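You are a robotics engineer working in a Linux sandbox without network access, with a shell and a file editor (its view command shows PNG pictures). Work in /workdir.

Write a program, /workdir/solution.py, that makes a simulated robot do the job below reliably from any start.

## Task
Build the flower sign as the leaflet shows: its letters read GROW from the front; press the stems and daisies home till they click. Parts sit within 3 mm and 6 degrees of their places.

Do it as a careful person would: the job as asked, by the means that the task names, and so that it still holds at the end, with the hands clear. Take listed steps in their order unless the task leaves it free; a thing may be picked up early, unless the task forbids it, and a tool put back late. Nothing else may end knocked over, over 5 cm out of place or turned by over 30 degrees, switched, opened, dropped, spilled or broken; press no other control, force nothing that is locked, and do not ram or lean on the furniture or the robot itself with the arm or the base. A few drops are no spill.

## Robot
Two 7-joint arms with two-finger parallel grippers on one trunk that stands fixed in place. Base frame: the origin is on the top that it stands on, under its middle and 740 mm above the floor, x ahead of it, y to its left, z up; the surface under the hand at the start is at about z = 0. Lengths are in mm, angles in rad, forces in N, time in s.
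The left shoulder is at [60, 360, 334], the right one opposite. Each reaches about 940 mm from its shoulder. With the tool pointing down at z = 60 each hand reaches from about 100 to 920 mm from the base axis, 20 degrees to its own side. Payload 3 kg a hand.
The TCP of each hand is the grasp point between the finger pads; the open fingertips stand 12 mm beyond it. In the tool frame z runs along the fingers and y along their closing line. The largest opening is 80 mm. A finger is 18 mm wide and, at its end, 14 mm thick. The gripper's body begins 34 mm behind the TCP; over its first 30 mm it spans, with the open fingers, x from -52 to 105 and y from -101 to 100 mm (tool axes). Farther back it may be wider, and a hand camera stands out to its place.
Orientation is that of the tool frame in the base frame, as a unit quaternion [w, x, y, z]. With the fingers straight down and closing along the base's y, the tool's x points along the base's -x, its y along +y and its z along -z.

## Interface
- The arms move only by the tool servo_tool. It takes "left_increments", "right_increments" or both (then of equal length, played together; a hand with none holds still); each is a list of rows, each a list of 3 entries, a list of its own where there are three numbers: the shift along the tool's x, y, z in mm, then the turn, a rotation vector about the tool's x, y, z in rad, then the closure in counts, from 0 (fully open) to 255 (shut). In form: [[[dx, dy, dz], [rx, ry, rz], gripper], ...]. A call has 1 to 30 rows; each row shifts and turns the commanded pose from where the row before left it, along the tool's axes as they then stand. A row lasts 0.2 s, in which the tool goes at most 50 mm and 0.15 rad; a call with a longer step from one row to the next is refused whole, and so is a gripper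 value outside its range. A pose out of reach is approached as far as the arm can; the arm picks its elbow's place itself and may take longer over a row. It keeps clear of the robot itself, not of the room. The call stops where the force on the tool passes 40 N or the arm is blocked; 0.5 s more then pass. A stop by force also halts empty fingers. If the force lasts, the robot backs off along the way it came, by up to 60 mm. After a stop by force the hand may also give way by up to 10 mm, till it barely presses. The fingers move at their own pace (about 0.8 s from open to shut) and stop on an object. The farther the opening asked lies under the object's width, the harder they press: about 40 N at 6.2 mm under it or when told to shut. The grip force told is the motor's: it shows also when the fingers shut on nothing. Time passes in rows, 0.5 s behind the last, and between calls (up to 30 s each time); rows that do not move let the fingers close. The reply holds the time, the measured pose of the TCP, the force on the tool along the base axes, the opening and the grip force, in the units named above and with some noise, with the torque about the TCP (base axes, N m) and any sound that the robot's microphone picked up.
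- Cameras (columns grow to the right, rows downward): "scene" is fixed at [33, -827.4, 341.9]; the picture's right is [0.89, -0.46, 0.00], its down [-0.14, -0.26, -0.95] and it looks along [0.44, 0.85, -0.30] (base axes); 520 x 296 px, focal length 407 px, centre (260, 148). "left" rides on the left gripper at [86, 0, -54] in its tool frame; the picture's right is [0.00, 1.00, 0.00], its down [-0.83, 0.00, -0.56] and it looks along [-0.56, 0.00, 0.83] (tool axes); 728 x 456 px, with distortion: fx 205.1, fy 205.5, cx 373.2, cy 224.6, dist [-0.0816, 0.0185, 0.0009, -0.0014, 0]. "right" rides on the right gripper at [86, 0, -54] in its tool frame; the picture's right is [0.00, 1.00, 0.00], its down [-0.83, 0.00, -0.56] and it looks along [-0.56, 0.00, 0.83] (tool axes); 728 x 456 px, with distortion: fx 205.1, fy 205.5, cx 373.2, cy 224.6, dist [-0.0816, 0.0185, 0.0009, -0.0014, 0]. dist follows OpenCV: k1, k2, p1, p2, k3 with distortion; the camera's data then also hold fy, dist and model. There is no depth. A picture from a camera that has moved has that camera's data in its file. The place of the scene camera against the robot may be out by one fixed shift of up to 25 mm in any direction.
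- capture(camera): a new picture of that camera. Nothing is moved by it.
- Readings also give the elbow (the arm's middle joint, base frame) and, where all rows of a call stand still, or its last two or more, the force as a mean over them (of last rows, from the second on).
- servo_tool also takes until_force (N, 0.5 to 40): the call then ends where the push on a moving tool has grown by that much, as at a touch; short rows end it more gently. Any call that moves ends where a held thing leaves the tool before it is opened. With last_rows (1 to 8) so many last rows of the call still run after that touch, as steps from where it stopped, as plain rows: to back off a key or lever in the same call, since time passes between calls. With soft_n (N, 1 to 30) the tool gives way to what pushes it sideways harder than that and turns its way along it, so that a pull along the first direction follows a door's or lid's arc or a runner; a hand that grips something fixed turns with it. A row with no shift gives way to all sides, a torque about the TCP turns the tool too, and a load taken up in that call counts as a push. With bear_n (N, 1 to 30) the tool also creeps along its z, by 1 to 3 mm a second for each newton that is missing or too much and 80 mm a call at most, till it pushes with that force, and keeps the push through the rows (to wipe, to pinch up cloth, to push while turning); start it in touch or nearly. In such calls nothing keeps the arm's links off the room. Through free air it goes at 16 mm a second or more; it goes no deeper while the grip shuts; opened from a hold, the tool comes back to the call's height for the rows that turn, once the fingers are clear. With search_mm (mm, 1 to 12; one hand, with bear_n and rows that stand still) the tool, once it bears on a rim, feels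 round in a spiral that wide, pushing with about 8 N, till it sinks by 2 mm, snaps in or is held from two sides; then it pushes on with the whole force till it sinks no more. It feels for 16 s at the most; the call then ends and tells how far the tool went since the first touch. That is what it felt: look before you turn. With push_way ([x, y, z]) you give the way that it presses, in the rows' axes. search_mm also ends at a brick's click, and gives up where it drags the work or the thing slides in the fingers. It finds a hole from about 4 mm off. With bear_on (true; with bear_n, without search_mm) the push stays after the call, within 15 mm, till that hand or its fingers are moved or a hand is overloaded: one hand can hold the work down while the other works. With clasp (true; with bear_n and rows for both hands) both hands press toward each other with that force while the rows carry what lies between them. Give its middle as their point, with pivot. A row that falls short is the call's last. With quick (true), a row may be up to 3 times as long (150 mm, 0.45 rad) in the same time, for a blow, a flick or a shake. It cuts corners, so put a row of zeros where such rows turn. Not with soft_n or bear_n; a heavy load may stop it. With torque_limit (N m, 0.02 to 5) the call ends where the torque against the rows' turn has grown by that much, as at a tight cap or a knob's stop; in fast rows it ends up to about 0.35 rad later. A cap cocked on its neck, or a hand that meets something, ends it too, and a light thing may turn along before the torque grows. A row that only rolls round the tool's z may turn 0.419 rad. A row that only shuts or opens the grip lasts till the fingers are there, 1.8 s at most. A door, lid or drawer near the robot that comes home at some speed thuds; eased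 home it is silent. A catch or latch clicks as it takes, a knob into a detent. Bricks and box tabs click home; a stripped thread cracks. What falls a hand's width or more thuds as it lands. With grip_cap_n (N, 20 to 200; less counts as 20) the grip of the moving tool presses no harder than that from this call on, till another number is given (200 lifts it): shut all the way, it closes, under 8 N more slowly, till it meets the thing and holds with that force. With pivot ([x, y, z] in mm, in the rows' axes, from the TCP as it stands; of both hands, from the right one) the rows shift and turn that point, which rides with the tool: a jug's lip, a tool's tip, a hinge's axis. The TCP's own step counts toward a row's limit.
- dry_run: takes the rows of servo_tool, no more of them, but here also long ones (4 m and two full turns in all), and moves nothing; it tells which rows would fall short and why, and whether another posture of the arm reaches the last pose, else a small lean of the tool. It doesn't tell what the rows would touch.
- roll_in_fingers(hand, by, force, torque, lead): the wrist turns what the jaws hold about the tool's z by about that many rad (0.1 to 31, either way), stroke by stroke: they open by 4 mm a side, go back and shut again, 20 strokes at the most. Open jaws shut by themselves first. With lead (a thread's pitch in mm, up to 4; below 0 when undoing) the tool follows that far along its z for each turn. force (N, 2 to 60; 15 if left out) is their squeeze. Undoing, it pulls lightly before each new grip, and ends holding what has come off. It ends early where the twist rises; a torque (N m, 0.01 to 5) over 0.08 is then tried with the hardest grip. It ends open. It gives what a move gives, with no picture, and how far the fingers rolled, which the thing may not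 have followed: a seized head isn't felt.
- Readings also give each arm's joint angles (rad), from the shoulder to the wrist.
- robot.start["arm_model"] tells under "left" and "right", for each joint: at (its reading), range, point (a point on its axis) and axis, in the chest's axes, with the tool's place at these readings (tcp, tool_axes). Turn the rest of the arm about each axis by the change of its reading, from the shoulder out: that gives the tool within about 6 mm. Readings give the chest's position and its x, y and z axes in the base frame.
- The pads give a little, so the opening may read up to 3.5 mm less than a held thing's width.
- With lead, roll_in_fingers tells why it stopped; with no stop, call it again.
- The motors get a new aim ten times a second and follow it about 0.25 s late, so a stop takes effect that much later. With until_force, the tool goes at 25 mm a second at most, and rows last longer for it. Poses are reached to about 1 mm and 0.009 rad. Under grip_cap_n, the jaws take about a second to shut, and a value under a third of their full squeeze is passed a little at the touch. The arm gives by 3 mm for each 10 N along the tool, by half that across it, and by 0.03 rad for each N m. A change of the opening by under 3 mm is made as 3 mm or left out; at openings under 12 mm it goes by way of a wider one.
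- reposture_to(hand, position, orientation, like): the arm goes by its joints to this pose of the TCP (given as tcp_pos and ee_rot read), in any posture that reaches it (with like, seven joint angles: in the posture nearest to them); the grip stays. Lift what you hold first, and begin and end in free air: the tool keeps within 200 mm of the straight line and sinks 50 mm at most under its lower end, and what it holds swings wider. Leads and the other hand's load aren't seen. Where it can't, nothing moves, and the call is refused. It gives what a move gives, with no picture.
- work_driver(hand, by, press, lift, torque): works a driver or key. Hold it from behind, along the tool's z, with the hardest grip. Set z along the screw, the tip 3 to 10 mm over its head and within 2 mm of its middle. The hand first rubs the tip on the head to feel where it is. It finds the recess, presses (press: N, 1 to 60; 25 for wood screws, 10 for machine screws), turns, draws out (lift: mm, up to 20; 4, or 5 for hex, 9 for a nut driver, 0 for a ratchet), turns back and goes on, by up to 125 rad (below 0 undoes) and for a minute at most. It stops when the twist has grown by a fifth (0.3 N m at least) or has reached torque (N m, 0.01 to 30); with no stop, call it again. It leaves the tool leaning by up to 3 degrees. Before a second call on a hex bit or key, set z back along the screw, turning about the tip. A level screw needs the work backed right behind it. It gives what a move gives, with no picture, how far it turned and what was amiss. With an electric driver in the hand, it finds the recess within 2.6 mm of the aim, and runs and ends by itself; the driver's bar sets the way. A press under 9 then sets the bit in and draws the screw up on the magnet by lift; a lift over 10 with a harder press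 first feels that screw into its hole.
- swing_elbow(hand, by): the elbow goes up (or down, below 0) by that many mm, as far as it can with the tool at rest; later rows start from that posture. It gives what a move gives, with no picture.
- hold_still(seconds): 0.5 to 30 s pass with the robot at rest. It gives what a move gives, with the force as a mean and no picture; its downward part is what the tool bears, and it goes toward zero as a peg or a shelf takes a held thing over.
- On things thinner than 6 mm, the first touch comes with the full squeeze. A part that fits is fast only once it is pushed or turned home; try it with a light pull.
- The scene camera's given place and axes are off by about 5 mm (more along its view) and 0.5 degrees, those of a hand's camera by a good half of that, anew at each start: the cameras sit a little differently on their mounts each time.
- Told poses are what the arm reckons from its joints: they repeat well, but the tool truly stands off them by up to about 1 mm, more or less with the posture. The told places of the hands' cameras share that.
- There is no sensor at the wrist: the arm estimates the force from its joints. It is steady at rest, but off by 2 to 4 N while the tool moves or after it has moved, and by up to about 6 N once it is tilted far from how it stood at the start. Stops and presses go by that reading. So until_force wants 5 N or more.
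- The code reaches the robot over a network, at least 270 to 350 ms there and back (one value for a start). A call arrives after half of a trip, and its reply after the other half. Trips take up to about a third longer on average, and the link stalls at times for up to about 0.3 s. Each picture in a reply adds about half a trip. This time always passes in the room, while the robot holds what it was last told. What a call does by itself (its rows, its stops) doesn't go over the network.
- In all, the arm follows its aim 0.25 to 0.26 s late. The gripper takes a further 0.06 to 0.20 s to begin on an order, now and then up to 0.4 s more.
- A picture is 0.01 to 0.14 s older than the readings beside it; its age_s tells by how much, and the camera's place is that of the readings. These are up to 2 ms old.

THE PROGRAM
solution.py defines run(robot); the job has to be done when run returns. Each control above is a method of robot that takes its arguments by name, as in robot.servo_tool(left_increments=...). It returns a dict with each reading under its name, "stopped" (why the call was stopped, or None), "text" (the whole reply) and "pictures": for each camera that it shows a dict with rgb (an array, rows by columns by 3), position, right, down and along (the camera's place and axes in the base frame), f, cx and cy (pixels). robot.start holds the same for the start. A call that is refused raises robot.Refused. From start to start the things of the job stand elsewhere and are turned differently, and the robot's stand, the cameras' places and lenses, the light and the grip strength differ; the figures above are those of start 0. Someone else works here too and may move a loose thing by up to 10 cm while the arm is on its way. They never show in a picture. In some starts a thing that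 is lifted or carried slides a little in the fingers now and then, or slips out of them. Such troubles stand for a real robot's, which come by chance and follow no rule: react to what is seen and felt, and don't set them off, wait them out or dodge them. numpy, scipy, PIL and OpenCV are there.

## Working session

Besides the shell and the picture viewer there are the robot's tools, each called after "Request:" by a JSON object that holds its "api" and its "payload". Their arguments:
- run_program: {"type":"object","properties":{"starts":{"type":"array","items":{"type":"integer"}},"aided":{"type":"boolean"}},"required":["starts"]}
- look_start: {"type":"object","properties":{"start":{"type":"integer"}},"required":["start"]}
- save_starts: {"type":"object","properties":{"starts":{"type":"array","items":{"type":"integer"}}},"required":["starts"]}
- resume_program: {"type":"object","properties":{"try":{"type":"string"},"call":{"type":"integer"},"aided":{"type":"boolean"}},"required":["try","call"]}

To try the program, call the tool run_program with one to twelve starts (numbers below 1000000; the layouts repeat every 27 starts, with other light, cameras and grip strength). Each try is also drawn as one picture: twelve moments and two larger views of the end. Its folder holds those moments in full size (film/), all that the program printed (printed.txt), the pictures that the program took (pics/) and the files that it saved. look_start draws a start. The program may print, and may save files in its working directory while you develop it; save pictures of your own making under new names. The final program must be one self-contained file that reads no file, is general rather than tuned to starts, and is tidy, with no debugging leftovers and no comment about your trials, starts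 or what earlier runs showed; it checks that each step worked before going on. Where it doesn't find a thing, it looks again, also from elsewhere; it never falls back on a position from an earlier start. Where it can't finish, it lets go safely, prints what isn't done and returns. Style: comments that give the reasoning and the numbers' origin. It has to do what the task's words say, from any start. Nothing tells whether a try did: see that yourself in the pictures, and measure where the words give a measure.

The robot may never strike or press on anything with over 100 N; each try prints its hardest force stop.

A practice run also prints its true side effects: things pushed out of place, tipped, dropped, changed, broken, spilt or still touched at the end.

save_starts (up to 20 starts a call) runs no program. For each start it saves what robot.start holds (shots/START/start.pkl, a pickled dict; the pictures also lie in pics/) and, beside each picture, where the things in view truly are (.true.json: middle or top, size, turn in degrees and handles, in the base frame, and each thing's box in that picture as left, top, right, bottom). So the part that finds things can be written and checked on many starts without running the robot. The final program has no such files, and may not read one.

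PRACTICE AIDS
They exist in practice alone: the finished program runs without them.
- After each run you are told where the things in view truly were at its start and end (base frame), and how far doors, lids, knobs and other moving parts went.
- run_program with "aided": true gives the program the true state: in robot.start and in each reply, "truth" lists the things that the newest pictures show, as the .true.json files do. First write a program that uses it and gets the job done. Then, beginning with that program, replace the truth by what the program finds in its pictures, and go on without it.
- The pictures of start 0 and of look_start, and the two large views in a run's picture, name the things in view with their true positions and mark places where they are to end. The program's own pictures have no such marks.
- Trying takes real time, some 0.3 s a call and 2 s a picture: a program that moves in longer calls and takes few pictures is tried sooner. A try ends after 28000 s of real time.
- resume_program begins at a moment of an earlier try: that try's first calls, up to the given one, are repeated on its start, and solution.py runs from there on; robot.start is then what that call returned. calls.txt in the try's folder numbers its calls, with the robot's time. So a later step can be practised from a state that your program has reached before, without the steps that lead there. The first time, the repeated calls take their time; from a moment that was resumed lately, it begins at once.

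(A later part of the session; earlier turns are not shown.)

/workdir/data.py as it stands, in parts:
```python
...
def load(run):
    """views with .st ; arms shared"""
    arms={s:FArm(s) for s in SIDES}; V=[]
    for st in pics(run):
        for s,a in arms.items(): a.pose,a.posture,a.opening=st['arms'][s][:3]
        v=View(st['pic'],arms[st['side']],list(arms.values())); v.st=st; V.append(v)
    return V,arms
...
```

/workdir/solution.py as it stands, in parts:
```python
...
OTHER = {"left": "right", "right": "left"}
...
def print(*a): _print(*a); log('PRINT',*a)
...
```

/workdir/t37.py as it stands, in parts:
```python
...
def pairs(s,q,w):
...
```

```bash
cd /workdir; n=$(grep -n "^def run" runs/021_start27/solution.py | tail -1 | cut -d: -f1); sed -n "$((n-8)),\$p" runs/021_start27/solution.py; cat > t39.py <<'E'
from t37 import *
import collections
R=pickle.load(open('guard.pkl','rb'))
S=collections.defaultdict(list)
for e in R:
    if e['why']=='free': continue
    s=e['side']; p=pairs(s,{s:e['q'],OTHER[s]:e['oq']},{s:e['op'],OTHER[s]:80}).split(',')[0].split()
    S[e['why'],p[0],p[1]].append(float(p[2]))
for k in sorted(S): print(k,len(S[k]),np.percentile(S[k],[0,25,50,75,100]))
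E
OMP_NUM_THREADS=1 python3 t39.py
```

```text
            if name=='capture':
                p=d['pictures'][kw['camera']]; pickle.dump((kw['camera'],p,d.get('truth')),open('pic%03d.pkl'%s.npic,'wb')); log('  #%d'%s.n,'pic%03d'%s.npic,kw['camera']); s.npic+=1; return d
            extra={k:(v[:150] if isinstance(v,str) else v) for k,v in d.items() if not k.startswith(('left_','right_','chest','text','truth','pictures','clock','head','stopped in','stops so')) and v is not None}
            if name=='dry_run': log('  #%d'%s.n,'dry',side[0],extra or 'ok'); return d
            q=np.array(d[side+'_joint angles'])
            log('  #%d %.1f'%(s.n,s.clock),name[:5],short,np.array(d[side+'_tcp_pos']),'F',np.array(d[side+'_contact_force']),'w',d[side+'_grip_width'],d[side+'_grasp_force'],'q',q,('dq %.2f'%np.abs(q-kw['like']).max() if 'like' in kw else ''),extra or '')
            return d
        return g
def run(robot):
    rng=np.random.default_rng(int(abs(robot.start['left_tcp_pos'][0])*10))
    b=Builder(robot); out=[]
    unseen=Thing('unseen',boxes((-1000,1000,-1000,1000,0,250))); unseen.pose=np.eye(4); b.kit.things.append(unseen)
    rows={s:a.rows([shift(z=420-a.pose[2,3])@a.pose]) for s,a in b.arms.items()}
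    n=max(map(len,rows.values()))
    reply=robot.servo_tool(**{s+'_increments':r+b.arms[s].still(n-len(r)) for s,r in rows.items()})
    for a in b.arms.values(): a.read(reply)
    t0=time.time()
    while time.time()-t0<200:
        side=SIDES[rng.integers(2)]; arm=b.arms[side]; own=rng.random()<0.5
        base=FOOT[side if own else OTHER[side]][:3,3]; sg=np.sign(base[1])
        az=rng.uniform(-1.7,1.7) if own else -sg*rng.uniform(0.1,1.6)
        way=np.array([np.cos(az),np.sin(az),0]); eye=base+way*(380 if own else 280)+380*Z
        R=turn(rng.uniform(-np.pi,np.pi)*Z)@turn(rng.uniform(-0.2,0.6)*Y)@DOWN
        works=np.array([shift(*eye)@R])
        st=best_station(b.room(side,clear_of=eye),works,works,np.zeros(1),arm.boxes(),NO_LOAD,arm.posture)
        if st is None: continue
        try: b.go_to(arm,st)
        except Trouble as e: log('T',e); continue
        op=rng.choice([20,58]); arm.grip(op)
        for k in range(12):
            a2=az+rng.uniform(-.4,.4); w=np.array([np.cos(a2),np.sin(a2),0]); z=rng.choice([30,60,100,150,230])
            R2=turn(rng.uniform(-.6,.6)*Z)@turn(rng.uniform(0,.5)*np.cross(Z,w)*own)@R
            p1=shift(*(base+w*(340 if own else 270)+z*Z))@R2; p2=shift(*(base+w*70+z*Z))@R2
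            poses=[between(arm.pose,p1,f) for f in np.arange(1,9)/8]+[between(p1,p2,f) for f in np.arange(1,23)/22]
            here=arm.pose; rows=[]
            for p in poses:
                c=inv(here)@p; rows.append([c[:3,3].tolist(),turn_vector(c).tolist(),arm.closure]); here=p
            d=robot.dry_run(**{side+'_increments':rows})
            out.append(dict(side=side,q=arm.posture,oq=b.arms[OTHER[side]].posture,op=arm.opening,own=own,poses=poses,msg=d.get(side+' hand would fall short')))
        pickle.dump(out,open('probe.pkl','wb'))
    log(len(out))
('body', 'hand-guard', 'h0') 51 [-7. -0.  5.  7. 40.]
('body', 'hand-guard', 'h1') 88 [-12.    -4.    -1.     2.25   9.  ]
('body', 'hand-guard', 'h2') 14 [ 7.    7.25  8.    9.   10.  ]
('body', 'hand-guard', 'h3') 36 [-10.    -5.    -1.     0.25   8.  ]
('body', 'hand-guard', 'h5') 11 [ 3.   6.   6.   7.5 11. ]
('body', 'hand-guard', 'h6') 1 [18. 18. 18. 18. 18.]
('body', 'hand-guard', 'h7') 4 [ 7.    7.75  8.5   9.5  11.  ]
('body', 'hand-mast', 'h0') 8 [-25.    -2.75   1.     1.     2.  ]
('body', 'hand-mast', 'h1') 5 [-7. -7. -5. -4. -3.]
('body', 'hand-mast', 'h2') 1 [3. 3. 3. 3. 3.]
('body', 'hand-mast', 'h3') 2 [2.   2.25 2.5  2.75 3.  ]
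('body', 'hand-mast', 'h5') 5 [-8.  2.  4.  4.  4.]
('body', 'hand-mast', 'h6') 2 [-22.  -19.5 -17.  -14.5 -12. ]
('body', 'hand-mast', 'h7') 2 [2.   2.25 2.5  2.75 3.  ]
('body', 'hand-other', 'h1-L2.8') 1 [-3. -3. -3. -3. -3.]
('body', 'hand-other', 'h3-L1.6') 1 [-7. -7. -7. -7. -7.]
('body', 'hand-other', 'h3-L2.8') 1 [9. 9. 9. 9. 9.]
('body', 'limb-mast', '0-L5.22') 1 [0. 0. 0. 0. 0.]
('body', 'limb-mast', '5-L4.19') 5 [-57. -32. -25. -16. -13.]
('body', 'limb-mast', '5-L4.20') 4 [-49.   -39.25 -28.5  -14.5    5.  ]
('body', 'limb-mast', '5-L5.22') 26 [-33.  -22.   -9.   -0.5  10. ]
('body', 'limb-mast', '5-L5.23') 1 [-21. -21. -21. -21. -21.]
('body', 'limb-mast', '5-L5.24') 2 [-50.   -37.25 -24.5  -11.75   1.  ]
('body', 'limb-mast', '5-L5.26') 2 [-30. -30. -30. -30. -30.]
('body', 'limb-mast', '5-L5.27') 5 [-22. -19. -11.  -3.  10.]
('body', 'limb-mast', '6-L3.15') 2 [ 6.    9.75 13.5  17.25 21.  ]
('body', 'limb-mast', '6-L4.20') 3 [-27. -27. -27. -18.  -9.]
('body', 'limb-mast', '6-L5.22') 5 [-18. -13.  -6.  -6.  -2.]
('body', 'limb-mast', '6-L5.25') 1 [-28. -28. -28. -28. -28.]
('body', 'limb-mast', '6-L5.26') 2 [-30. -30. -30. -30. -30.]
('body', 'limb-mast', '6-L5.27') 1 [-16. -16. -16. -16. -16.]
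('body', 'limb-mast', '7-L5.21') 1 [-2. -2. -2. -2. -2.]
('body', 'limb-mast', '7-L5.24') 1 [-33. -33. -33. -33. -33.]
('body', 'limb-mast', '8-L5.22') 4 [-31.   -27.25 -20.   -10.5    0.  ]
('body', 'other', 'L5.27-L2.9') 1 [-10. -10. -10. -10. -10.]
('body', 'other', 'L6.29-L2.9') 1 [4. 4. 4. 4. 4.]
('body', 'ownhand', 'h0-L1.5') 3 [13.  14.5 16.  28.  40. ]
('body', 'ownhand', 'h0-L2.9') 1 [18. 18. 18. 18. 18.]
('body', 'ownhand', 'h1-L1.3') 2 [19.   22.75 26.5  30.25 34.  ]
('body', 'ownhand', 'h1-L1.4') 1 [15. 15. 15. 15. 15.]
('body', 'ownhand', 'h1-L2.8') 1 [35. 35. 35. 35. 35.]
('body', 'ownhand', 'h1-L2.9') 2 [36.   36.25 36.5  36.75 37.  ]
('body', 'ownhand', 'h3-L2.8') 4 [-7.  -4.  -0.5  5.5 16. ]
('body', 'ownhand', 'h3-L2.9') 1 [10. 10. 10. 10. 10.]
('body', 'self', 'L1.3-L5.21') 3 [-4.  4. 12. 14. 16.]
('body', 'self', 'L1.3-L5.27') 2 [ 5.    8.25 11.5  14.75 18.  ]
('body', 'self', 'L1.3-L6.28') 2 [32.   32.75 33.5  34.25 35.  ]
('body', 'self', 'L1.4-L5.27') 1 [36. 36. 36. 36. 36.]
('body', 'self', 'L2.8-L5.27') 1 [33. 33. 33. 33. 33.]
('body', 'self', 'L2.9-L5.27') 1 [-11. -11. -11. -11. -11.]
('body', 'self', 'L2.9-L6.28') 1 [-2. -2. -2. -2. -2.]
('other', 'hand-guard', 'h0') 1 [1. 1. 1. 1. 1.]
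('other', 'hand-guard', 'h1') 6 [-2.    0.25  2.5   4.75  5.  ]
('other', 'hand-guard', 'h2') 3 [ 7.  8.  9. 10. 11.]
('other', 'hand-guard', 'h3') 4 [-4.    5.75  9.5  10.   10.  ]
('other', 'hand-guard', 'h7') 1 [3. 3. 3. 3. 3.]
('other', 'hand-other', 'h0-L1.5') 1 [-1. -1. -1. -1. -1.]
('other', 'hand-other', 'h1-L1.3') 7 [ 6.   7.  12.  15.5 18. ]
('other', 'hand-other', 'h1-L1.4') 14 [ 3.    4.25  7.    9.5  15.  ]
('other', 'hand-other', 'h1-L1.5') 6 [-2.  -2.  -1.   1.5  6. ]
('other', 'hand-other', 'h1-L1.6') 15 [-8.  -1.5  3.   9.  12. ]
('other', 'hand-other', 'h1-L2.8') 11 [-7. -4.  0.  6. 14.]
('other', 'hand-other', 'h1-L2.9') 10 [-5.   -2.75 -1.5  -0.25  6.  ]
('other', 'hand-other', 'h2-L1.3') 1 [22. 22. 22. 22. 22.]
('other', 'hand-other', 'h2-L1.4') 1 [19. 19. 19. 19. 19.]
('other', 'hand-other', 'h3-L1.3') 2 [5.  5.5 6.  6.5 7. ]
('other', 'hand-other', 'h3-L1.4') 2 [ 5.    6.75  8.5  10.25 12.  ]
('other', 'hand-other', 'h3-L1.5') 2 [4.   4.75 5.5  6.25 7.  ]
('other', 'hand-other', 'h3-L1.6') 7 [-7.  3. 10. 11. 13.]
('other', 'hand-other', 'h3-L1.7') 3 [2.  2.5 3.  3.  3. ]
('other', 'hand-other', 'h3-L2.8') 6 [-3.   -0.75  0.5   4.    5.  ]
('other', 'hand-other', 'h3-L2.9') 2 [-7. -4. -1.  2.  5.]
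('other', 'limb-mast', '5-L4.19') 3 [-20.  -15.5 -11.   -9.   -7. ]
('other', 'limb-mast', '5-L4.20') 1 [-9. -9. -9. -9. -9.]
('other', 'limb-mast', '5-L5.24') 1 [-8. -8. -8. -8. -8.]
('other', 'limb-mast', '5-L5.26') 1 [16. 16. 16. 16. 16.]
('other', 'limb-mast', '6-L4.19') 1 [-12. -12. -12. -12. -12.]
('other', 'limb-mast', '6-L5.27') 3 [ 2.   4.   6.   9.5 13. ]
('other', 'limb-mast', '7-L5.24') 1 [-48. -48. -48. -48. -48.]
('other', 'limb-mast', '8-L5.24') 1 [-4. -4. -4. -4. -4.]
('other', 'limb-mast', '8-L5.25') 1 [-26. -26. -26. -26. -26.]
('other', 'other', 'L5.22-L1.4') 5 [-4. -4. -2.  4.  7.]
('other', 'other', 'L5.22-L2.11') 1 [14. 14. 14. 14. 14.]
('other', 'other', 'L5.22-L2.8') 4 [1.  4.  6.  7.5 9. ]
('other', 'other', 'L5.22-L2.9') 6 [-37.   -28.75  -3.5    0.    17.  ]
('other', 'other', 'L5.27-L2.9') 2 [-16.   -11.75  -7.5   -3.25   1.  ]
('other', 'other', 'L6.29-L1.3') 6 [ 7.    7.    7.5  11.75 15.  ]
('other', 'other', 'L6.29-L1.5') 1 [-2. -2. -2. -2. -2.]
('other', 'other', 'L6.29-L2.8') 1 [8. 8. 8. 8. 8.]
('other', 'other', 'L6.29-L2.9') 8 [ 1.    8.75 15.5  19.   21.  ]
('other', 'other', 'L6.30-L1.3') 2 [6.  6.5 7.  7.5 8. ]
('other', 'other', 'L6.30-L1.4') 1 [12. 12. 12. 12. 12.]
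('other', 'other', 'L6.30-L2.8') 3 [ 8.   8.5  9.   9.5 10. ]
('other', 'other', 'L6.30-L2.9') 3 [20.  21.  22.  22.5 23. ]
('other', 'other', 'L7.31-L2.8') 1 [12. 12. 12. 12. 12.]
('other', 'other', 'L7.33-L1.3') 1 [15. 15. 15. 15. 15.]
('other', 'other', 'L7.33-L2.9') 1 [4. 4. 4. 4. 4.]
```

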